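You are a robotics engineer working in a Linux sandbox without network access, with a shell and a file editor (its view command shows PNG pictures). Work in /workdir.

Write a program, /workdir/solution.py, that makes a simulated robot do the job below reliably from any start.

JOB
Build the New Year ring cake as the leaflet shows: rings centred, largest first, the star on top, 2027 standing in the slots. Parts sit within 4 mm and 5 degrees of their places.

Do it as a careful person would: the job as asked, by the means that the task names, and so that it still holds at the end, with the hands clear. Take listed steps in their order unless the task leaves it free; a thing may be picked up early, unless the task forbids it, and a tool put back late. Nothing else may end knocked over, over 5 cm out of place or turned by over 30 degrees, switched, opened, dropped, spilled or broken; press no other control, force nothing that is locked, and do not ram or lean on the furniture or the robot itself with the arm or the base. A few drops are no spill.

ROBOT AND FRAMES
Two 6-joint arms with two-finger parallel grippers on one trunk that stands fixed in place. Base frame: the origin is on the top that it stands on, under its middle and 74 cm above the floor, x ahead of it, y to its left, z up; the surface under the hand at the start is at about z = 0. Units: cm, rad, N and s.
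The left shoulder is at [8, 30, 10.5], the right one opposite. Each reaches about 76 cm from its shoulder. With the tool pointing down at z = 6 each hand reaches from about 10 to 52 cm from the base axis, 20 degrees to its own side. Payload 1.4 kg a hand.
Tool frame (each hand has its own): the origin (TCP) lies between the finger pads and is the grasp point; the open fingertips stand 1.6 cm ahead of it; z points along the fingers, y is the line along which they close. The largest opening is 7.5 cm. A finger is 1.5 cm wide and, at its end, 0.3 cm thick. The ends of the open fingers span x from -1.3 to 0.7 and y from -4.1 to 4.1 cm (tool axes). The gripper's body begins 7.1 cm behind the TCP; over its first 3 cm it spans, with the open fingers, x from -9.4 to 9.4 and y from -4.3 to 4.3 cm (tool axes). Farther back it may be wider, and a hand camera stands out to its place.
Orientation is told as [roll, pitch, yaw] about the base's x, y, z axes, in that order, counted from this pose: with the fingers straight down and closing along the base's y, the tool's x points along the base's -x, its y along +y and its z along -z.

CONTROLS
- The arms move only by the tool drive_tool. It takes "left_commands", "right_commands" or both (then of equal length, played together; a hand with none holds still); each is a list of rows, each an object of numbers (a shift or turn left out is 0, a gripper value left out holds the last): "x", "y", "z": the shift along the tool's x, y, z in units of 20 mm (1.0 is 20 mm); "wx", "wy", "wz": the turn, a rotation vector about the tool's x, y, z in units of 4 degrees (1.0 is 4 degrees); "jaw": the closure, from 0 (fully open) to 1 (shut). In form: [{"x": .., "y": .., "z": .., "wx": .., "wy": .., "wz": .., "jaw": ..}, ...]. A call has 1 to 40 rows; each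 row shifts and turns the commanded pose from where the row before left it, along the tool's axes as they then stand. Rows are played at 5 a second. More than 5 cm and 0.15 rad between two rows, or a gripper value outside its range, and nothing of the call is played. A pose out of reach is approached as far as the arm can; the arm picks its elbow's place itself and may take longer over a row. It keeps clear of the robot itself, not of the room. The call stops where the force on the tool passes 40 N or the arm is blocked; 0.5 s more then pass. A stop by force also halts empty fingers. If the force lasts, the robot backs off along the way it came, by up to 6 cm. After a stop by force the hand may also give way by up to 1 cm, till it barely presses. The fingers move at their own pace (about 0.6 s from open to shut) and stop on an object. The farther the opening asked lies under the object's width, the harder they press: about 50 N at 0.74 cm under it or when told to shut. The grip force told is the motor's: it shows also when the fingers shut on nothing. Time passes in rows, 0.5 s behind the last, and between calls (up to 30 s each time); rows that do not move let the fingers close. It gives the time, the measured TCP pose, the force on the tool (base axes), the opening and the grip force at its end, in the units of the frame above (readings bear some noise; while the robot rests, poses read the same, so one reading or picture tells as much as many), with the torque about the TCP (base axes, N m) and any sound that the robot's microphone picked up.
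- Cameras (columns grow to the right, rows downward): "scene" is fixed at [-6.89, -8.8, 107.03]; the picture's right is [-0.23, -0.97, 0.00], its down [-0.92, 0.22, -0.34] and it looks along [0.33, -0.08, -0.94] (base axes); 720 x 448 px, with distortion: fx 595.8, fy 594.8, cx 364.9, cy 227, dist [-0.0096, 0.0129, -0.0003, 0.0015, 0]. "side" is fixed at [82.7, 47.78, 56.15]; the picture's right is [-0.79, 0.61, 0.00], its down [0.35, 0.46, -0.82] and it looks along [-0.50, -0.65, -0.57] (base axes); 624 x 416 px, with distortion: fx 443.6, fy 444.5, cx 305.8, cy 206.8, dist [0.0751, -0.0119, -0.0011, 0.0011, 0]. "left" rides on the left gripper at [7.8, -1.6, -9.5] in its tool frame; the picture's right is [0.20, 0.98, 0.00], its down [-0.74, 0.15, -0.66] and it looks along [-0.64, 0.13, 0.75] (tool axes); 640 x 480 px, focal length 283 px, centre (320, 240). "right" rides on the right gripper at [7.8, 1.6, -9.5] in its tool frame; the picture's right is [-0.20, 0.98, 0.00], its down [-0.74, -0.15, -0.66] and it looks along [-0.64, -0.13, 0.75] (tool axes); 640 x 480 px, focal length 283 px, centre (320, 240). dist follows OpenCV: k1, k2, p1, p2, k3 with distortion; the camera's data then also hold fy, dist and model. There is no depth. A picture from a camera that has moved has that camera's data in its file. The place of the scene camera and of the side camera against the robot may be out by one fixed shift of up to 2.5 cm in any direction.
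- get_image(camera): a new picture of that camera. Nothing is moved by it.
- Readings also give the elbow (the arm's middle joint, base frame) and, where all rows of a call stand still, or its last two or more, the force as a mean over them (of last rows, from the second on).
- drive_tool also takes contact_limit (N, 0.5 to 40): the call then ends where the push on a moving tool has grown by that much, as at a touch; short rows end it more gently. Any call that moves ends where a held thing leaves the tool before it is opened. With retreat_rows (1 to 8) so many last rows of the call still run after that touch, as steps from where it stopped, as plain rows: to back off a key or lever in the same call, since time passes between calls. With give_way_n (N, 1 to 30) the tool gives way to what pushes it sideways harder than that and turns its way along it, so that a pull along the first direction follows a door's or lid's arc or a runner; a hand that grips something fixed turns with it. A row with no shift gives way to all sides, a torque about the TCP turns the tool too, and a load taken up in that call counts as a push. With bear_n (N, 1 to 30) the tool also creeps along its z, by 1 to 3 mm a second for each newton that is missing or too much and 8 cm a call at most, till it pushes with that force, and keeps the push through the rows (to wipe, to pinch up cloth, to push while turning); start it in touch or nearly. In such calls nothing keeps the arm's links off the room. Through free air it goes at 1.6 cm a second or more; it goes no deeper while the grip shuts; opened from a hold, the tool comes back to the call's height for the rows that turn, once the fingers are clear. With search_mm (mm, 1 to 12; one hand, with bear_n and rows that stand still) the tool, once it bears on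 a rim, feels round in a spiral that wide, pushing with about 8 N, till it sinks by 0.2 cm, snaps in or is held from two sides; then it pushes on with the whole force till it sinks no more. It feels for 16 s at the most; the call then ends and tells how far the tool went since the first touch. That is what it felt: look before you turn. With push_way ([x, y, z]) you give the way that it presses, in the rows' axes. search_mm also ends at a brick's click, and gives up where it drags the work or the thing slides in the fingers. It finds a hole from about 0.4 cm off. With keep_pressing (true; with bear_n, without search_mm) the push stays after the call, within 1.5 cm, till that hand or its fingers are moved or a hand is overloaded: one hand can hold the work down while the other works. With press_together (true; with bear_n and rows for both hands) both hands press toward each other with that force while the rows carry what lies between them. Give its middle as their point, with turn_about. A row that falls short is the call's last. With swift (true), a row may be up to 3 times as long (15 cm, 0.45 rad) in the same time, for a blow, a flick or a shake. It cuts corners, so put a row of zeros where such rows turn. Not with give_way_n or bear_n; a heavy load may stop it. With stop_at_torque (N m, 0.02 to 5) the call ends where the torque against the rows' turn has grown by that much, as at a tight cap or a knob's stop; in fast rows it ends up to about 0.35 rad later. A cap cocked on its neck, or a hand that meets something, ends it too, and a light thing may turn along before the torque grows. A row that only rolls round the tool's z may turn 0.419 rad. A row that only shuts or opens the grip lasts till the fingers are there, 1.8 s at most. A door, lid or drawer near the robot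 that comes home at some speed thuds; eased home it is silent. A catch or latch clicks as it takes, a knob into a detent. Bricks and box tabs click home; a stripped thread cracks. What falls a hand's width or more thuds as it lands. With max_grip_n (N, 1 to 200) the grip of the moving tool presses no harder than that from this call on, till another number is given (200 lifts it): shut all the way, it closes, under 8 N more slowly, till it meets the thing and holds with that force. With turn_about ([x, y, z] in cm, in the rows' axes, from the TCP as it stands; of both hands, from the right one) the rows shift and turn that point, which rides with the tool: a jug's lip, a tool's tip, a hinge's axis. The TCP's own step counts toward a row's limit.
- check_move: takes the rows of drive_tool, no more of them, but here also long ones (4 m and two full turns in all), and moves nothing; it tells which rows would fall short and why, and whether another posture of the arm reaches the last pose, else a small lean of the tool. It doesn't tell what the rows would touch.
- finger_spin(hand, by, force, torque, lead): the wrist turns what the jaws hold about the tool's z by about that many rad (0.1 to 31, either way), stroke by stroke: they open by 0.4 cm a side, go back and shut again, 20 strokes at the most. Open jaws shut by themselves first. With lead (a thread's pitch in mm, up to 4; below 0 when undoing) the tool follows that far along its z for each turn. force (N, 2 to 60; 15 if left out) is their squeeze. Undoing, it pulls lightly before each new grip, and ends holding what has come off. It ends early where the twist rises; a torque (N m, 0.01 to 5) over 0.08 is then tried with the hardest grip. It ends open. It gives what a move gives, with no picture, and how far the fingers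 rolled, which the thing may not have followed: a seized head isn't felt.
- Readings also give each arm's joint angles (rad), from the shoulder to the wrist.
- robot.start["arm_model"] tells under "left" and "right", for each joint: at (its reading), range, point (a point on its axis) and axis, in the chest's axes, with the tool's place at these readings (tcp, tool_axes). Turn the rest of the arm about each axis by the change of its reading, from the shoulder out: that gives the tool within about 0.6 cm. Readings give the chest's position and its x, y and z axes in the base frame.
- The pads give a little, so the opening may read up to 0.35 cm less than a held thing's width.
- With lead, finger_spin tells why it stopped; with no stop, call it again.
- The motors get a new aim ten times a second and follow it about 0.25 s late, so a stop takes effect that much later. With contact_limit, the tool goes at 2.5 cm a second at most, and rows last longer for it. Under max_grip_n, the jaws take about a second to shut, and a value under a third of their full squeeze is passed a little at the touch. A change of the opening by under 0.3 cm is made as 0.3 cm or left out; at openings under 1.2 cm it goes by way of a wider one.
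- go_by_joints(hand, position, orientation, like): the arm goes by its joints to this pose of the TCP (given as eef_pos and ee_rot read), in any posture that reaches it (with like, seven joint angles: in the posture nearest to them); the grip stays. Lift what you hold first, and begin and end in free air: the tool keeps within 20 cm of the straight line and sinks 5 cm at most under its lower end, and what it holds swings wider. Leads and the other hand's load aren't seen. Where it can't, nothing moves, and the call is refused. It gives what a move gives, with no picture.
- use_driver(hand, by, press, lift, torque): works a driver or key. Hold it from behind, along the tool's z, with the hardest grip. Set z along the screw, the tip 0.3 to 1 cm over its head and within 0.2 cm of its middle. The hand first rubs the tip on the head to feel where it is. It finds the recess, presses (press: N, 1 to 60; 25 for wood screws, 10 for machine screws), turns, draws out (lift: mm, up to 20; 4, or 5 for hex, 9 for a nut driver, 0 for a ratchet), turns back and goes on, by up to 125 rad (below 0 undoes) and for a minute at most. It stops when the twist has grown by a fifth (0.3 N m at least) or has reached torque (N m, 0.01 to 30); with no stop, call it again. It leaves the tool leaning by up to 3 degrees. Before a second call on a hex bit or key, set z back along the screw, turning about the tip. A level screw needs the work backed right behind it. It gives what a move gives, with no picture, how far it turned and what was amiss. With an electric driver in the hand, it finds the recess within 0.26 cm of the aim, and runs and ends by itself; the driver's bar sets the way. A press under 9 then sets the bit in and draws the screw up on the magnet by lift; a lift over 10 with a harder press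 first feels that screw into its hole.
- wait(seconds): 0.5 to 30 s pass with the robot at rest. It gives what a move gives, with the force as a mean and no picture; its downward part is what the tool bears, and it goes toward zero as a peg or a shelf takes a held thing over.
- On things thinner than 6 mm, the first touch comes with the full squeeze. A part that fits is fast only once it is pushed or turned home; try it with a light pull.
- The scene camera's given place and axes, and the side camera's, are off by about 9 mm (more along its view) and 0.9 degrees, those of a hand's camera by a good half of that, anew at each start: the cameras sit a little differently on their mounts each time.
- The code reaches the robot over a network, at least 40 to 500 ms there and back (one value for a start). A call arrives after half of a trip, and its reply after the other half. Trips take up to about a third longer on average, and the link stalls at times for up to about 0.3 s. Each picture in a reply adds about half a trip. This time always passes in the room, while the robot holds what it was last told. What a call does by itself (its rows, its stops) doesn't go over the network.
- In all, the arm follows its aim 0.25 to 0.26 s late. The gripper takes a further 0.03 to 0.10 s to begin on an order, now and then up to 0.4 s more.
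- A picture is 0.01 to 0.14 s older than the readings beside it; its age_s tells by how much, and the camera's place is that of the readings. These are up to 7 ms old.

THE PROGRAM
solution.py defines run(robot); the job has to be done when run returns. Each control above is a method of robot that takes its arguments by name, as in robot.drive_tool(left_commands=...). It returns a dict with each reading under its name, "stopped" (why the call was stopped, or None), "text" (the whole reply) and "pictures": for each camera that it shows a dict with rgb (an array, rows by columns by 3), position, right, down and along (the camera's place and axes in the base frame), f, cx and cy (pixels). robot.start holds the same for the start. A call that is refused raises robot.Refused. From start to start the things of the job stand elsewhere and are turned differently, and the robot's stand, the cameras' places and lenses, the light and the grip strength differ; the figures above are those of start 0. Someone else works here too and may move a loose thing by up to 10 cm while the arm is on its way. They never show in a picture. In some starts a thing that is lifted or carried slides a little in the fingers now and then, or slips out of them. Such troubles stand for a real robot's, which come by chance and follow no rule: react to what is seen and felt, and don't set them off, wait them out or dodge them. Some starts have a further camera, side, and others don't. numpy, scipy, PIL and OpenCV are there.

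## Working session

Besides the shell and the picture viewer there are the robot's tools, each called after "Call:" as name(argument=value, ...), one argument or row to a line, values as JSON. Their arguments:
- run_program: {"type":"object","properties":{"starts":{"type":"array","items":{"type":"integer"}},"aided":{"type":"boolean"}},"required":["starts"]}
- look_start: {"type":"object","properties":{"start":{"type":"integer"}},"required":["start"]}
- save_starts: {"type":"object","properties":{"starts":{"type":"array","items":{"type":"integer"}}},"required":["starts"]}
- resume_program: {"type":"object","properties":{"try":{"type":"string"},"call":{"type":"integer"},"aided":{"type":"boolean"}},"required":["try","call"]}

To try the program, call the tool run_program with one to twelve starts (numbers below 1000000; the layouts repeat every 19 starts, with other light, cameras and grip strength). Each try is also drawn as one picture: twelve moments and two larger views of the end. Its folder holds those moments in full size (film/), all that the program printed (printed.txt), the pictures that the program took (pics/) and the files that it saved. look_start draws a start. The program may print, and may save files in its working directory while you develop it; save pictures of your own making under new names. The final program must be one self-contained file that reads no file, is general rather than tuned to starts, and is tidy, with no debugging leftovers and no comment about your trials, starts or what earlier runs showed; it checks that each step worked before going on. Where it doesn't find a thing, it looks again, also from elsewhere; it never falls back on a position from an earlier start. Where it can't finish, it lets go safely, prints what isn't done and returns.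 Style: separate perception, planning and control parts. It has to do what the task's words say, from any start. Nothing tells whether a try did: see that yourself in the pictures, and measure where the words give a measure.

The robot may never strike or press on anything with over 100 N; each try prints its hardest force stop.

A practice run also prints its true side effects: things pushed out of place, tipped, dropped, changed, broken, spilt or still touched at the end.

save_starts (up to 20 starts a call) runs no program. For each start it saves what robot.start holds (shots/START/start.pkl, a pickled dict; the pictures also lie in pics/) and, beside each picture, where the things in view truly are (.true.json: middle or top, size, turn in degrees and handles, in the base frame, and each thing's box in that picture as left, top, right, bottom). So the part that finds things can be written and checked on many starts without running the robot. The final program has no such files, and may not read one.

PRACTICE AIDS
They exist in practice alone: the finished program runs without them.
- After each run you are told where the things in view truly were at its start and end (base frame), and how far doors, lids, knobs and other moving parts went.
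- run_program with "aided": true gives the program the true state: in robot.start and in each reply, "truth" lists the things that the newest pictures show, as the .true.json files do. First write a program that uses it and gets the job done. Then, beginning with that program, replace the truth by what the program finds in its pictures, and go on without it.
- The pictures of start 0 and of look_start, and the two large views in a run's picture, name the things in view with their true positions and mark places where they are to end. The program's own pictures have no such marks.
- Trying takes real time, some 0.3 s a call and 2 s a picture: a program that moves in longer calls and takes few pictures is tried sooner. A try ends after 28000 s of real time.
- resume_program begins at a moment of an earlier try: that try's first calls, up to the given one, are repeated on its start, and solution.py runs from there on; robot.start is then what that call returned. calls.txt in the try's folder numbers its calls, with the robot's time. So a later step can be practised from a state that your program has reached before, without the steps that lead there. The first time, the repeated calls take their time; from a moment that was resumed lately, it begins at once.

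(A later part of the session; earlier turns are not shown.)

```bash
cd /workdir; cat src/10_geometry* src/20_arm_model* src/30_parts*
```

```text
"""Builds the New Year ring cake: ten rings, largest first, the star, then 2027.

Lengths are in cm and angles in rad. A pose is a 4 x 4 matrix; most functions also take
stacks of poses. The file has five parts: geometry, models, perception, planning, control.
"""
import itertools
from dataclasses import dataclass, field
from functools import cache, cached_property

import cv2
import numpy as np
from scipy.optimize import least_squares
from scipy.spatial import ConvexHull
from scipy.spatial.transform import Rotation

# ======================================================================================
# Geometry
# ======================================================================================

UP = np.array([0.0, 0.0, 1.0])
FINGERS_DOWN = np.diag([-1.0, 1.0, -1.0, 1.0])


def shift(x=0.0, y=0.0, z=0.0):
    x, y, z = np.broadcast_arrays(x, y, z)
    pose = np.tile(np.eye(4), x.shape + (1, 1))
    pose[..., :3, 3] = np.stack([x, y, z], -1)
    return pose


def turn(axis, angle):
    """The pose turned about the x, y or z axis."""
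    i, j = {"x": (1, 2), "y": (2, 0), "z": (0, 1)}[axis]
    pose = np.tile(np.eye(4), np.shape(angle) + (1, 1))
    pose[..., i, i] = pose[..., j, j] = np.cos(angle)
    pose[..., j, i] = np.sin(angle)
    pose[..., i, j] = -np.sin(angle)
    return pose


def upright(x, y, z=0.0, yaw=0.0):
    return shift(x, y, z) @ turn("z", yaw)


def from_step(step):
    """The pose for six numbers: a shift and a rotation vector."""
    step = np.array(step, float)
    pose = shift(step[..., 0], step[..., 1], step[..., 2])
    turned = Rotation.from_rotvec(step[..., 3:].reshape(-1, 3)).as_matrix()
    pose[..., :3, :3] = turned.reshape(step.shape[:-1] + (3, 3))
    return pose


def to_step(pose):
    vector = Rotation.from_matrix(pose[..., :3, :3].reshape(-1, 3, 3)).as_rotvec()
    return np.concatenate([pose[..., :3, 3], vector.reshape(pose.shape[:-2] + (3,))], -1)


def inverse(pose):
    result = np.zeros_like(pose)
    result[..., :3, :3] = np.swapaxes(pose[..., :3, :3], -1, -2)
    result[..., :3, 3:] = -result[..., :3, :3] @ pose[..., :3, 3:]
    result[..., 3, 3] = 1.0
    return result


def apply(pose, points):
    """One point or a list of points, taken from the pose's frame to the outer one."""
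    points = np.asarray(points, float)
    if points.ndim == 1:
        return pose[..., :3, :3] @ points + pose[..., :3, 3]
    return points @ np.swapaxes(pose[..., :3, :3], -1, -2) + pose[..., None, :3, 3]


def origin(pose):
    return pose[..., :3, 3]


def yaw_of(pose):
    return np.arctan2(pose[..., 1, 0], pose[..., 0, 0])


def tilt_of(pose):
    return np.arccos(np.clip(pose[..., 2, 2], -1.0, 1.0))


def levelled(pose, z):
    return upright(pose[0, 3], pose[1, 3], z, yaw_of(pose))


def length(vectors):
    return np.linalg.norm(vectors, axis=-1)


def unit(vectors):
    return vectors / (length(vectors)[..., None] + 1e-12)


def wrap(angle):
    return (angle + np.pi) % (2 * np.pi) - np.pi


def circle(count):
    angle = np.linspace(0, 2 * np.pi, count, endpoint=False)
    return np.stack([np.cos(angle), np.sin(angle), 0 * angle], -1)


def grid(*axes):
    """All combinations of the given values, one array for each axis."""
    return [values.ravel() for values in np.meshgrid(*axes, indexing="ij")]


def span(half, step):
    count = int(np.ceil(half / step - 1e-9))
    return np.arange(-count, count + 1) * step


def between(start, goal, shares):
    """Poses on the straight way from start to goal."""
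    return start @ from_step(np.outer(shares, to_step(inverse(start) @ goal)))


# ======================================================================================
# Models: the arm and its hand
# ======================================================================================

SHOULDER = (2.0, 10.5)
UPPER_ARM = 26.4
FOREARM = np.hypot(6.0, 24.5)
FOREARM_CRANK = np.arctan2(6.0, 24.5)
WRIST_LINK = 7.4
WRIST_TO_TOOL = turn("x", -np.pi / 2) @ shift(4.4, 0.0, 16.63)
JOINT_LOW = np.array([-2.58, -1.536, 0.035, -1.536, 0.035, -2.059])
JOINT_HIGH = np.array([2.58, 2.059, 3.054, 1.536, 3.107, 2.059])
FULL_OPENING = 7.5

# Corners of one finger in the tool frame; y counts from its pad.
FINGER = {
    "tip": (0.45, 0.07, 1.74), "nail": (0.60, 0.30, 1.66), "knee": (0.68, 0.75, -1.18),
    "shoulder": (0.68, 2.66, -5.70), "heel": (-0.65, -0.03, 1.37), "back": (-5.02, 0.22, -3.65),
    "root": (0.68, 0.0, -5.70), "far root": (-8.6, 0.0, -5.70), "far shoulder": (-8.6, 2.0, -5.70),
}


def nominal_mount(side):
    """The pose of a hand's camera in its tool frame."""
    sign = 1.0 if side == "right" else -1.0
    mount = shift(7.8, 1.6 * sign, -9.45)
    mount[:3, :3] = Rotation.from_matrix([[-0.2028 * sign, -0.7382, -0.6433],
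                                          [0.9792, -0.1530 * sign, -0.1332 * sign],
                                          [0.0, -0.6570, 0.7539]]).as_matrix()
    return mount


def link_frames(joints):
    """The frames of the six joints and of the tool, from the arm's foot."""
    q = np.moveaxis(np.asarray(joints, float), -1, 0)
    steps = [turn("z", q[0]),
             shift(SHOULDER[0], 0, SHOULDER[1]) @ turn("y", q[1]),
             shift(z=UPPER_ARM) @ turn("y", q[2] - FOREARM_CRANK),
             shift(z=FOREARM) @ turn("y", q[3] + FOREARM_CRANK),
             shift(z=WRIST_LINK) @ turn("x", q[4]),
             turn("y", q[5]),
             WRIST_TO_TOOL]
    return list(itertools.accumulate(steps, np.matmul))


def forward(joints):
    return link_frames(joints)[-1]


def backward(tool):
    """The joint angles for a tool pose (elbow up); NaN where it is out of reach."""
    wrist = tool @ inverse(WRIST_TO_TOOL)
    x, y, z = np.moveaxis(origin(wrist), -1, 0)
    azimuth = np.arctan2(y, x)
    axes = turn("z", -azimuth) @ wrist
    pitch = np.arctan2(axes[..., 0, 1], axes[..., 2, 1]) % (2 * np.pi)
    swing = np.arccos(np.clip(axes[..., 1, 1], -1, 1))
    roll = np.arctan2(axes[..., 1, 0], -axes[..., 1, 2])
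    out = np.hypot(x, y) - SHOULDER[0] - WRIST_LINK * np.sin(pitch)
    up = z - SHOULDER[1] - WRIST_LINK * np.cos(pitch)
    cosine = (out ** 2 + up ** 2 - UPPER_ARM ** 2 - FOREARM ** 2) / (2 * UPPER_ARM * FOREARM)
    bend = np.arccos(np.where(np.abs(cosine) < 1, cosine, np.nan))
    lift = np.arctan2(out, up) - np.arctan2(FOREARM * np.sin(bend),
                                            UPPER_ARM + FOREARM * np.cos(bend))
    elbow = bend + FOREARM_CRANK
    return np.stack([azimuth, lift, elbow, pitch - lift - elbow, swing, roll], -1)


def joint_margin(joints):
    """How far (rad) a posture is from a joint's stop or from the stretched elbow."""
    low = JOINT_LOW + np.array([0, 0, FOREARM_CRANK + 0.25, 0, 0.3, 0])
    high = JOINT_HIGH - np.array([0, 0, 0.15, 0, 0.3, 0])
    margin = np.minimum(joints - low, high - joints).min(-1)
    return np.where(np.isnan(margin), -1.0, margin)


def self_clearance(joints):
    """How far the hand is from where the robot would stop it for the arm's own shoulder."""
    frames = link_frames(joints)
    spheres = np.array([(x, y, -5.5, 1.7) for x in (-7.8, -4.3, -0.9) for y in (-3.4, 0.0, 3.4)]
                       + [(8.4, y, -10.1, 0.7) for y in (-1.7, 1.7)]
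                       + [(3.5, 0, -10.5, 1.7), (-1.3, 0, -12.0, 4.0), (-4.4, 0, -17.0, 4.5)])
    centres = apply(inverse(frames[1]) @ frames[6], spheres[:, :3])
    upper_arm = np.hypot(length(centres[..., :2]), np.minimum(centres[..., 2], 0)) - 4.2
    return (np.minimum(length(centres) - 6.4, upper_arm) - spheres[:, 3]).min(-1)


def gravity_torques(joints):
    """The torque (N m) that the arm's own weight puts on each joint."""
    frames = link_frames(joints)
    places = [origin(frame) for frame in frames]
    weights = [(1, 13.7, (places[1] + places[2]) / 2), (2, 9.8, (places[2] + places[3]) / 2),
               (3, 3.9, places[4]), (5, 7.8, apply(frames[6], (-3.0, 0.0, -11.0)))]
    torques = np.zeros(np.shape(joints))
    for joint, axis in enumerate((2, 1, 1, 1, 0, 1)):
        moment = sum(np.cross(centre - places[joint], -UP) * weight / 100
                     for link, weight, centre in weights if link >= joint)
        torques[..., joint] = (moment * frames[joint][..., :3, axis]).sum(-1)
    return torques


class Calibration:
    """Maps an arm's joint readings to where its tool and camera truly are.

    The unknowns are the foot's place, joint offsets, sag and play under gravity, and the
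    camera's mount. They are fitted to camera poses that were measured on the cake board.
    """

    SPREAD = np.r_[[2.0] * 2, [0.05] * 6, [0.004] * 6, [0.006] * 6, [0.03] * 3, [0.003] * 3]

    def __init__(self, foot, mount):
        self.foot = foot
        self.seen_mount = mount
        self.values = np.zeros(len(self.SPREAD))
        self.sightings = []

    def _parts(self, values=None):
        values = self.values if values is None else values
        return np.split(values, [2, 8, 14, 20])

    def _error(self, torques, values=None):
        _, offset, sag, play, _ = self._parts(values)
        return offset + sag * torques + play * np.tanh(torques / 0.05)

    def base(self, values=None):
        return self.foot @ shift(*self._parts(values)[0])

    def mount(self, values=None):
        return self.seen_mount @ from_step(self._parts(values)[4])

    def true_joints(self, readings):
        return readings + self._error(gravity_torques(readings))

    def readings(self, true_joints):
        readings = true_joints - self._parts()[1]
        return true_joints - self._error(gravity_torques(readings))

    def tool(self, readings):
        return self.base() @ forward(self.true_joints(readings))

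    def camera(self, readings):
        return self.tool(readings) @ self.mount()

    def learn(self, readings, camera, landmark, covariance):
        """Adds a measured camera pose; the covariance is that of the landmark's pose."""
        covariance = covariance + np.diag([0.03] * 3 + [0.001] * 3) ** 2
        weight = np.linalg.cholesky(np.linalg.inv(covariance)).T
        self.sightings.append((readings, gravity_torques(readings), camera, landmark, weight))
        self.fit()

    def fit(self):
        readings, torques, cameras, landmarks, weights = map(np.array, zip(*self.sightings))
        measured = inverse(landmarks) @ cameras

        def misfit(values):
            tools = self.base(values) @ forward(readings + self._error(torques, values))
            steps = to_step(measured @ inverse(tools @ self.mount(values)) @ landmarks)
            return np.r_[(weights @ steps[..., None]).ravel(), values / self.SPREAD]

        self.values = least_squares(misfit, self.values, x_scale=self.SPREAD, loss="soft_l1",
                                    f_scale=2.0, max_nfev=15).x


# ======================================================================================
# Models: the cake
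# ======================================================================================

BOARD_HALF = (12.5, 11.0)
BOARD_TOP = 1.0
DISC_RADIUS = 8.7
DISC_AHEAD = 2.5
DISC_TOP = 1.2
SLOT_AHEAD = -10.25
SLOT_SIDEWAYS = (7.52, 2.51, -2.51, -7.52)
SLOT_FLOOR = 1.2
RAIL_TOP = 1.9
TRAY_TOP = 0.4
RACK_FLOOR = 0.8
RING_COUNT = 10
RING_WALL = 1.5
RING_HEIGHT = 1.4
LEVEL_LEVER = 3.8
PEG_LENGTH = 1.0
YEAR = "2027"


@dataclass
class Grip:
    """A way to hold a part. The fingers close level on the pinch, along its y."""

    pinch: np.ndarray
    width: float
    opening: float
    below: float
    pitches: np.ndarray
    cost: float = 0.0

    @cached_property
    def poses(self):
        """Tool poses in the part's frame whose fingers end so far below the pinch."""
        corners = np.array([FINGER[name] for name in ("knee", "nail", "tip", "heel", "back")])
        poses = []
        for leaning in turn("y", self.pitches) @ FINGERS_DOWN:
            x, _, z = apply(leaning, corners).T
            lowest = z.argmin()
            edges = [np.interp(z[lowest] + self.below, z[side], x[side])
                     for side in (np.s_[lowest::-1], np.s_[lowest:])]
            poses.append(shift(-np.mean(edges), 0, -z[lowest] - self.below) @ leaning)
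        return np.concatenate([self.pinch @ turn("z", yaw) @ poses for yaw in (0.0, np.pi)])


class Part:
    """A part of the cake. Its frame lies under its middle, with z up and x away from its face.

    play lists the ways in which the closing fingers may tip it where it stands.
    """

    symmetries = np.eye(4)[None]
    play = np.eye(4)[None]
    lift = 2.5
    squeeze = 12.0
    squash = 1.0
    swing = 0.0

    def __init__(self, name):
        self.name = name
        self.pose = None
        self.lost = True

    def columns(self, pose):
        """Upright columns (x, y, radius, top) that enclose the part."""
        return [(x, y, radius, z + radius) for (x, y, z), radius
                in zip(apply(pose, self.spheres[:, :3]), self.spheres[:, 3])]

    def offset(self, board):
        """How far the part is from its place: sideways, upward and by its turn."""
        steps = to_step(inverse(self.goal(board) @ self.symmetries) @ self.pose)
        aside = length(apply(self.pose, self.centre) - apply(self.goal(board), self.centre)
                       - steps[0, 2] * UP)
        return aside, abs(steps[0, 2]), length(steps[:, 3:]).min()


class Ring(Part):
    """A soft ring. It bears so little squeeze that a large one, held by its wall, would sag
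    out of the fingers; so that is swung up about its far side and carried hanging."""

    symmetries = turn("z", np.linspace(-np.pi, np.pi, 24, endpoint=False))
    centre = RING_HEIGHT / 2 * UP
    squash = 0.88

    def __init__(self, level):
        self.level = level
        self.radius = 8.0 - 0.6 * level
        super().__init__(f"the {2 * self.radius:.1f} cm ring")
        self.middle = self.radius - RING_WALL / 2
        self.waves = 26 - 2 * level
        by_wall = 2 * self.radius > FULL_OPENING - 1.0
        self.lever = self.middle if by_wall else 0.0
        self.squeeze = float(np.clip(2.2 * self.lever, 8.0, 10.0)) if by_wall else 3.0
        self.swing = min(np.arccos(LEVEL_LEVER ** 2 / max(self.lever, LEVEL_LEVER) ** 2), 1.15)
        self.spheres = np.c_[circle(12) * self.middle + self.centre, np.full(12, 0.8)]
        width, opening = (RING_WALL, 3.0) if by_wall else (2 * self.radius, FULL_OPENING)
        self.grips = [Grip(shift(0, -self.lever, 0.6), width, opening, 0.45,
                           np.arange(-0.7, 0.25, 0.1))]

    def goal(self, board):
        return board @ shift(DISC_AHEAD, 0, DISC_TOP + self.level * RING_HEIGHT)

    def far_side(self, squash):
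        return (self.middle + self.lever) * squash - self.lever

    def swung(self, shares, squash=squash):
        pivot = shift(0, self.far_side(squash) + 0.4, 0.15)
        return pivot @ turn("x", -self.swing * np.asarray(shares)) @ inverse(pivot)

    def columns(self, pose):
        x, y, z = origin(pose)
        return [(x, y, self.radius, z + RING_HEIGHT + self.radius * np.sin(tilt_of(pose)))]

    def offset(self, board):
        return *super().offset(board)[:2], tilt_of(self.pose)


class Star(Part):
    symmetries = turn("z", np.array([0.0, np.pi]))
    spheres = np.array([(0, 0, 0.9, 0.9), (0, 0, 1.7, 1.5), (0, 0, 4.6, 2.3)])
    centre = 3.4 * UP
    radius = 2.3
    seat_depth = PEG_LENGTH
    grips = [Grip(shift(z=5.3), 4.3, 6.4, 1.0, np.arange(-1.0, 0.65, 0.1)),
             Grip(upright(0, 0, 4.7, np.pi / 2), 0.7, 3.0, 1.1, np.arange(-0.8, 0.65, 0.1), 1.0)]

    def __init__(self):
        super().__init__("the star")

    def goal(self, board):
        return board @ shift(DISC_AHEAD, 0, DISC_TOP + RING_COUNT * RING_HEIGHT - PEG_LENGTH)


class Figure(Part):
    spheres = np.array([(0, y, z, 0.6) for y in (-1.15, 0, 1.15) for z in (0.6, 3.0, 5.2)])
    centre = 2.9 * UP
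    radius = 1.8
    play = turn("y", np.array([0.0, -0.06, 0.06, -0.12, 0.12]))
    lift = 1.7
    seat_depth = RAIL_TOP - SLOT_FLOOR
    # For each digit: the height of its widest place, the middle of that and the width.
    WIDEST = {"0": (3.5, 0.0, 3.3), "2": (4.35, 0.06, 3.15), "7": (5.4, 0.0, 3.38)}

    def __init__(self, digit, slot):
        super().__init__(f"a figure {digit}")
        self.digit = digit
        self.slot = slot
        height, middle, width = self.WIDEST[digit]
        pitches = np.arange(-0.8, 0.65, 0.1)
        self.grips = [Grip(upright(0, 0, 5.35, np.pi / 2), 0.8, 2.6, 0.95, pitches),
                      Grip(shift(0, middle, height), width, width + 1.3, 0.9, pitches, 1.5)]

    def goal(self, board):
        return board @ shift(SLOT_AHEAD, SLOT_SIDEWAYS[self.slot], SLOT_FLOOR)
```

```bash
cd /workdir; cat src/40_view* src/42_board* src/44_ring*
```

```text
# ======================================================================================
# Perception: pictures and the fitting of outlines
# ======================================================================================

DOUGH_HUE = np.array([0.34, 0.62])


def blurred(image, sigma=0.7):
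    return cv2.GaussianBlur(image.astype(np.float32), (0, 0), sigma)


class View:
    """A picture, its camera's pose in the world and the pixels that the hand hides."""

    def __init__(self, picture, pose):
        self.rgb = picture["rgb"].astype(np.float32)
        self.pose = pose
        self.focal = np.array([picture["f"], picture.get("fy", picture["f"])])
        self.centre = np.array([picture["cx"], picture["cy"]]) - 0.5
        self.distortion = picture.get("dist", [0.0, 0.0])
        self.hidden = np.zeros(self.rgb.shape[:2], np.uint8)

    @property
    def eye(self):
        return origin(self.pose)

    @cached_property
    def warmth(self):
        """Red against blue, free of shading: high on cake and gold, low on slate and trays."""
        red, blue = self.rgb[..., 0], self.rgb[..., 2]
        return blurred((red - blue) / (red + blue + 20))

    @cached_property
    def slate(self):
        """1 on what is dark and cold."""
        return np.clip(1.5 - self.warmth / 0.06, 0, 1) * np.clip(3.5 - self.brightness / 0.2, 0, 1)

    @cached_property
    def glow(self):
        """Red less blue in linear light, in which a blurred edge keeps its place."""
        linear = (self.rgb / 255) ** 2.2
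        return blurred(linear[..., 0] - linear[..., 2])

    @cached_property
    def hue(self):
        """Red against green and green against blue, as logarithms."""
        levels = np.log(blurred(self.rgb) + 6)
        return levels[..., :2] - levels[..., 1:]

    @cached_property
    def levels(self):
        return np.log(blurred(self.rgb, 0.6) + 25)

    @cached_property
    def dough(self):
        """About 1 on the rings, half that on gold and wood, and 0 on grey and in deep shade."""
        tint = np.clip((self.hue / DOUGH_HUE).min(2), 0, 1.2)
        lit = np.percentile(self.brightness[tint >= np.percentile(tint, 90)], 70)
        return tint * np.clip(2 * self.brightness / lit - 0.5, 0, 1)

    @cached_property
    def blue(self):
        return np.log(blurred(self.rgb[..., 2], 0.6) + 20)

    @cached_property
    def cocoa(self):
        """High on what is dark and reddish."""
        return self.hue @ np.float32([0.8, -0.3]) - 0.4 * np.log(blurred(self.rgb[..., 1]) + 20)

    @cached_property
    def golden(self):
        return self.hue[..., 1] - 0.5 * self.hue[..., 0]

    @cached_property
    def icing(self):
        """High on and near thin white lines."""
        lines = cv2.morphologyEx(self.blue, cv2.MORPH_TOPHAT, np.ones((7, 7), np.uint8))
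        return blurred(np.clip(lines / 0.3, 0, 1), 2.0)

    @cached_property
    def brightness(self):
        return blurred(self.rgb.max(2) / 255, 0.6)

    def pixels(self, points):
        local = apply(inverse(self.pose), points)
        flat = local[..., :2] / np.maximum(local[..., 2:], 0.5)
        if self.distortion[0]:
            square = np.minimum((flat ** 2).sum(-1, keepdims=True), 1.5)
            flat = flat * (1 + self.distortion[0] * square + self.distortion[1] * square ** 2)
        return flat * self.focal + self.centre

    def nearest(self, image, pixels):
        rows, columns = self.hidden.shape
        return image[np.clip(pixels[..., 1] + 0.5, 0, rows - 1).astype(int),
                     np.clip(pixels[..., 0] + 0.5, 0, columns - 1).astype(int)]

    def sample(self, image, pixels):
        return cv2.remap(image, pixels.astype(np.float32), None, cv2.INTER_LINEAR,
                         borderMode=cv2.BORDER_REPLICATE)

    def shows(self, pixels):
        inside = ((pixels > 3) & (pixels < np.array(self.hidden.shape[::-1]) - 4)).all(-1)
        return inside & (self.nearest(self.hidden, pixels) == 0)

    def hide(self, points, border=3):
        """Marks the pixels that a convex body with these corners covers."""
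        hull = cv2.convexHull(np.clip(self.pixels(points), -3000, 3000).round().astype(np.int32))
        cv2.fillPoly(self.hidden, [hull], 1)
        cv2.polylines(self.hidden, [hull], True, 1, 2 * border + 1)

    def hide_hand(self, tool, opening):
        for sign, names in itertools.product((-1, 1), (
                ("tip", "nail", "knee", "heel", "back"),
                ("knee", "shoulder", "back", "root", "far root", "far shoulder"))):
            corners = np.array([FINGER[name] for name in names])
            self.hide(apply(tool, (corners + (0, opening / 2, 0)) * (1, sign, 1)))
        self.hide(apply(tool, np.stack(grid((-8.8, 0.0), (-6.5, 6.5), (-12.0, -5.4)), -1)))


@dataclass
class Outline:
    """Points on a thing's edges, the edges' directions, the way inward and each edge's kind."""

    points: np.ndarray
    along: np.ndarray
    inward: np.ndarray
    kind: np.ndarray = 0

    def __post_init__(self):
        self.kind = np.broadcast_to(self.kind, len(self.points))

    @staticmethod
    def line(start, end, inward, count, trim=0.1, kind=0):
        start, end = np.array(start, float), np.array(end, float)
        shares = trim + (1 - 2 * trim) * (np.arange(count) + 0.5) / count
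        return Outline(start + np.outer(shares, end - start),
                       np.tile(unit(end - start), (count, 1)), np.tile(inward, (count, 1)), kind)

    @staticmethod
    def join(pieces):
        return Outline(*map(np.concatenate, zip(*(vars(piece).values() for piece in pieces))))

    def __getitem__(self, chosen):
        return Outline(*(values[chosen] for values in vars(self).values()))

    def seen_in(self, view, pose):
        """The pixels of the points, and unit normals there that point inward."""
        pixels = view.pixels(apply(pose, self.points))
        along = unit(view.pixels(apply(pose, self.points + 0.01 * self.along)) - pixels)
        inward = view.pixels(apply(pose, self.points + 0.01 * self.inward)) - pixels
        normals = along[:, ::-1] * (1, -1)
        return pixels, normals * np.where((normals * inward).sum(1) < 0, -1, 1)[:, None]


def outline_in(view, model, pose):
    """What the view shows of a model's outline."""
    outline = model.outline(apply(np.linalg.inv(pose), view.eye))
    return outline[view.shows(view.pixels(apply(pose, outline.points)))]


@dataclass
class Fit:
    """A measured pose, and how many of the outline's visible points bear it out."""

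    pose: np.ndarray
    values: np.ndarray
    covariance: np.ndarray = None
    count: int = 0
    share: float = 0.0

    @property
    def sound(self):
        return self.share > 0.6 and self.count > 25


def scan(view, image, pixels, normals, reach, margin):
    """The image along each normal, in half pixels, out to reach and a margin more."""
    offsets = np.arange(-reach - margin, reach + margin + 0.01, 0.5)
    return view.sample(image, pixels[:, None] + normals[:, None] * offsets[:, None])


def find_peaks(values):
    """For each scan, the offset (px) of its peak from its middle, and the peak's height."""
    best = values.argmax(1)
    inner = np.clip(best, 1, values.shape[1] - 2)
    before, peak, after = (values[np.arange(len(best)), inner + k] for k in (-1, 0, 1))
    fraction = np.clip(0.5 * (before - after) / np.minimum(before - 2 * peak + after, -1e-9), -1, 1)
    return (inner + fraction - (values.shape[1] - 1) / 2) / 2, np.where(best == inner, peak, 0.0)


def find_steps(view, image, pixels, normals, reach):
    profile = scan(view, image, pixels, normals, reach, 1)
    return find_peaks(profile[:, 4:] - profile[:, :-4])


def around(pose):
    return lambda values: pose @ from_step(values)


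def fit_outline(view, model, place, spread, reaches, values=None):
    """Moves a model till its outline lies on the picture's edges.

    place gives the model's pose for some values, which are expected within spread of zero.
    reaches are the distances (px) within which edges are sought, round by round.
    """
    spread = np.asarray(spread, float)
    values = np.zeros(len(spread)) if values is None else values
    stiffness = np.diag(spread ** -2)
    for reach in reaches:
        pose = place(values)
        outline = outline_in(view, model, pose)
        if len(outline.points) < 8:
            return Fit(pose, values)
        pixels, normals = outline.seen_in(view, pose)
        offsets, found = model.edges(view, pose, outline, pixels, normals, reach)
        targets = pixels + normals * offsets[:, None]
        scale = max(model.roughness, reach / 5)
        for _ in range(4):
            poses = place(values + 1e-4 * np.eye(len(values) + 1, len(values), -1))
            errors = ((targets - view.pixels(apply(poses, outline.points))) * normals).sum(-1)
            error, slope = errors[0], (errors[0] - errors[1:]) / 1e-4
            weighted = slope * found / (1 + (error / scale) ** 2) / (2 * scale) ** 2
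            information = weighted @ slope.T + stiffness
            values = values + np.linalg.solve(information, weighted @ error - stiffness @ values)
    agreeing = found & (np.abs(error) < 2 * model.roughness)
    return Fit(place(values), values, np.linalg.inv(information), agreeing.sum(), agreeing.mean())


def search(view, model, place, spread, values=None, count=1500):
    """The values within spread for which the model scores best, by ever narrower draws."""
    random = np.random.default_rng(0)
    best = np.zeros((1, len(spread))) if values is None else values[None]
    for share in (1.0, 0.35, 0.12):
        outline = model.outline(apply(np.linalg.inv(place(best[0])), view.eye))
        outline = outline[::1 + len(outline.points) // 130]
        drawn = best[np.arange(count) % len(best)]
        drawn = np.vstack([best, drawn + random.normal(size=drawn.shape) * spread * share])
        best = drawn[np.argsort(-model.score(view, outline, place(drawn)))[:12]]
    return best[0]


def mean_shown(view, pixels, values):
    """The mean over the points in view; at least half of all points count."""
    shown = view.shows(pixels)
    return (values * shown).sum(-1) / np.maximum(shown.sum(-1), 0.5 * shown.shape[-1] + 1e-9)


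def contrast(view, image, outline, poses, depth, limits=(-np.inf, np.inf)):
    """For each pose, the mean rise of the image across the outline."""
    inner, outer = (view.pixels(apply(poses, outline.points + sign * depth * outline.inward))
                    for sign in (1, -1))
    rise = np.clip(view.nearest(image, inner) - view.nearest(image, outer), *limits)
    return mean_shown(view, inner, rise * view.shows(outer))


# ======================================================================================
# Perception: the fingers and the board
# ======================================================================================


class FingerModel:
    """The silhouettes of both open fingers in the tool frame."""

    roughness = 0.4
    EDGES = (("tip", "nail", 2, (0, 0, 1)), ("nail", "knee", 8, (0, 1, 0)),
             ("knee", "shoulder", 16, (0, 1, 0)), ("tip", "heel", 5, (0, -1, 0)),
             ("heel", "back", 16, (0, -1, 0)))

    def __init__(self, opening):
        self.opening = opening

    def outline(self, eye):
        pieces = []
        for sign, (start, end, count, outward) in itertools.product((-1, 1), self.EDGES):
            ends = (np.array([FINGER[start], FINGER[end]]) + (0, self.opening / 2, 0))
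            pieces.append(Outline.line(*ends * (1, sign, 1), np.multiply(outward, (1, sign, 1)),
                                       count))
        return Outline.join(pieces)

    def edges(self, view, pose, outline, pixels, normals, reach):
        offsets, size = find_steps(view, view.brightness, pixels, normals, reach)
        return offsets, size > 0.05


def measure_mount(pictures, side, opening):
    """The camera's pose in the tool frame, from the fingers as it sees them in every picture."""
    blend = dict(pictures[0], rgb=np.mean([picture["rgb"] for picture in pictures], 0))
    view = View(blend, nominal_mount(side))
    model = FingerModel(opening)
    shifts = shift(*grid(span(1.8, 0.15), span(1.8, 0.15), span(1.8, 0.3)))
    scores = contrast(view, np.minimum(view.brightness, 0.55), model.outline(None), shifts, 0.15)
    fit = fit_outline(view, model, from_step, [1.0] * 3 + [0.008] * 3, (6, 4, 3, 2, 2),
                      to_step(shifts[scores.argmax()]))
    return inverse(fit.pose) @ view.pose, fit.share


class BoardModel:
    """The slate board with its gold disc, and with so many rings hiding a part of it."""

    roughness = 0.35

    def __init__(self, rings=0):
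        self.levels = np.arange(rings)
        spots = np.stack(grid(np.arange(-8.0, 12.0), np.arange(-10.0, 11.0, 2.0), (BOARD_TOP,)), -1)
        self.slate = spots[np.hypot(spots[:, 0] - DISC_AHEAD, spots[:, 1]) > DISC_RADIUS + 0.8]

    def in_sight(self, eye, points):
        heights = DISC_TOP + (self.levels + 0.6) * RING_HEIGHT
        shares = (heights[:, None] - points[:, 2]) / (eye[2] - points[:, 2])
        crossings = points + shares[..., None] * (eye - points) - (DISC_AHEAD, 0, 0)
        return (length(crossings[..., :2]) > 8.3 - 0.6 * self.levels[:, None]).all(0)

    def outline(self, eye):
        radial = circle(120)
        pieces = [Outline(radial * DISC_RADIUS + (DISC_AHEAD, 0, BOARD_TOP + 0.08),
                          np.cross(UP, radial), -radial)]
        for outward in circle(4):
            middle = outward * (*BOARD_HALF, 0)
            half = np.cross(UP, outward) * (*BOARD_HALF, 0)
            if (eye - middle) @ outward < 0:
                middle = middle + BOARD_TOP * UP
            else:
                middle = middle + (BOARD_TOP - 0.87) * UP
            pieces.append(Outline.line(middle - half, middle + half, outward, 40, 0.02))
        outline = Outline.join(pieces)
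        return outline[self.in_sight(eye, outline.points)]

    def edges(self, view, pose, outline, pixels, normals, reach):
        image, least = (view.glow, 0.025) if reach < 5 else (view.warmth, 0.05)
        offsets, size = find_steps(view, image, pixels, normals, reach)
        return offsets, size > least

    def score(self, view, outline, poses):
        eye = apply(inverse(poses[0]), view.eye)
        slate = view.pixels(apply(poses, self.slate[self.in_sight(eye, self.slate)]))
        return (mean_shown(view, slate, view.nearest(view.slate, slate))
                - contrast(view, view.slate, outline, poses, 0.8))


def measure_board(view, board, rings, shift_doubt, turn_doubt):
    """The board's pose as a view has it whose own pose is in so much doubt."""
    def place(values):
        return view.pose @ from_step(values) @ inverse(view.pose) @ board

    model, spread = BoardModel(rings), np.repeat([shift_doubt, turn_doubt], 3)
    if shift_doubt < 0.5:
        return fit_outline(view, model, place, spread, (5, 3, 2))
    return fit_outline(view, model, around(place(search(view, model, place, spread))),
                       [3.0] * 3 + [0.1] * 3, (12, 8, 4, 3, 2))


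def fit_calibration(foot, side, shots, opening, board, rings):
    """An arm's calibration from joint readings with pictures of the board, or None."""
    def sighting(shot, doubt):
        readings, picture = shot
        view = View(picture, calibration.camera(readings))
        view.hide_hand(calibration.tool(readings), opening)
        return view, measure_board(view, board, rings, doubt, doubt / 30)

    mount, share = measure_mount([picture for _, picture in shots], side, opening)
    calibration = Calibration(foot, mount)
    for shot in sorted(shots, key=lambda shot: -sighting(shot, 2.0)[1].count):
        view, fit = sighting(shot, 1.0 if calibration.sightings else 2.0)
        if fit.share > 0.7 and fit.count > 60:
            calibration.learn(shot[0], board @ inverse(fit.pose) @ view.pose, board, fit.covariance)
    return calibration if share > 0.4 and len(calibration.sightings) >= 5 else None


# ======================================================================================
# Perception: rings
# ======================================================================================

SILHOUETTE, ICING = 0, 1


def likeness(hues, hue):
    """1 for the given hue, falling to 0 for others."""
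    return np.exp(-0.5 * (((hues - hue) / (0.11, 0.2)) ** 2).sum(-1))


class RingModel:
    """The inner and outer silhouette of a ring, and the wave of icing round its outside."""

    roughness = 0.6
    SECTION = np.array([(-0.15, 0.0), (-0.01, 0.2), (0.0, 0.8), (-0.45, 1.4),
                        (-1.18, 1.4), (-1.52, 0.82), (-1.5, 0.22), (-1.32, 0.0)])
    WAVE = np.array([(0.01, 0.28), (0.06, 0.47), (0.01, 0.83), (-0.2, 1.21), (-0.33, 1.35)])

    def __init__(self, ring):
        self.radius = ring.radius
        self.middle = ring.middle
        self.waves = ring.waves
        self.radial = circle(int(30 + 9 * ring.radius))
        self.crest = self.radial * ring.middle + RING_HEIGHT * UP

    def silhouette(self, eye):
        section = self.SECTION + (self.radius, 0)
        radius, height = section.T
        bearing = np.arctan2(radius - (self.radial @ eye)[:, None], eye[2] - height)
        pieces = []
        for sign in (1, -1):
            touched = section[(sign * bearing).argmax(1)]
            points = self.radial * touched[:, :1] + UP * touched[:, 1:]
            along = unit(np.roll(points, -1, 0) - np.roll(points, 1, 0))
            slope = sign * (sign * bearing).max(1)[:, None]
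            inward = -sign * (self.radial * np.cos(slope) + UP * np.sin(slope))
            pieces.append(Outline(points, along, inward, SILHOUETTE))
        return Outline.join(pieces)

    def icing(self, eye):
        radial = circle(8 * self.waves)
        offset, height = np.tile(self.WAVE[[2, 3, 4, 3, 2, 1, 0, 1]].T, self.waves)
        corners = radial * (self.radius + offset)[:, None] + np.outer(height, UP)
        points = (corners + np.roll(corners, -1, 0)) / 2
        along = unit(np.roll(corners, -1, 0) - corners)
        outward = unit(points - radial * self.middle - 0.6 * UP)
        wave = Outline(points, along, np.cross(along, outward), ICING)
        return wave[(outward * unit(eye - points)).sum(1) > 0.25]

    def outline(self, eye):
        outline = Outline.join([self.silhouette(eye), self.icing(eye)])
        rays = outline.points + np.multiply.outer(np.arange(0.8, 2 * self.radius, 0.5),
                                                  unit(eye - outline.points))
        covered = np.hypot(length(rays[..., :2]) - self.middle, rays[..., 2] - 0.68) < 0.64
        return outline[~covered.any(0)]

    def edges(self, view, pose, outline, pixels, normals, reach):
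        crest = view.pixels(apply(pose, self.crest))
        hues = view.nearest(view.hue, crest)[view.shows(crest)]
        hues = np.vstack([hues[likeness(hues, DOUGH_HUE) > 0.2], DOUGH_HUE])
        dough = np.sqrt(likeness(scan(view, view.hue, pixels, normals, reach, 1),
                                 np.median(hues, 0)))
        levels = scan(view, view.levels, pixels, normals, reach, 1)
        offsets, rise = find_peaks(0.5 * (dough[:, 4:] - dough[:, :-4])
                                   + length(levels[:, 4:] - levels[:, :-4]))
        blue = scan(view, view.blue, pixels, normals, reach, 3)
        lines, height = find_peaks(blue[:, 6:-6] - np.maximum(blue[:, :-12], blue[:, 12:]))
        icing = outline.kind == ICING
        return np.where(icing, lines, offsets), np.where(icing, height > 0.12, rise > 0.15)

    def score(self, view, outline, poses):
        icing = view.pixels(apply(poses, outline.points[outline.kind == ICING]))
        rim = outline[outline.kind == SILHOUETTE]
        return (0.7 * contrast(view, view.dough, rim, poses, 0.3)
                + contrast(view, view.levels[..., 0], rim, poses, 0.25, (0.0, 0.8))
                + 0.4 * mean_shown(view, icing, view.nearest(view.icing, icing)))

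    def seek(self, view, place, spread):
        """Fits the ring where it is expected and where a search finds it, and takes the
        better fit. The last value turns its icing."""
        turns = np.outer(np.arange(16) * np.pi / 8 / self.waves, np.eye(len(spread))[-1])
        found = search(view, self, place, np.r_[spread[:-1], np.pi / self.waves])
        fits = []
        for values in (0 * found, found):
            scores = self.score(view, outline_in(view, self, place(values)), place(values + turns))
            fits.append(fit_outline(view, self, place, np.r_[spread[:-1], 10.0], (8, 5, 3, 2),
                                    values + turns[scores.argmax()]))
        return max(fits, key=lambda fit: fit.count)
```

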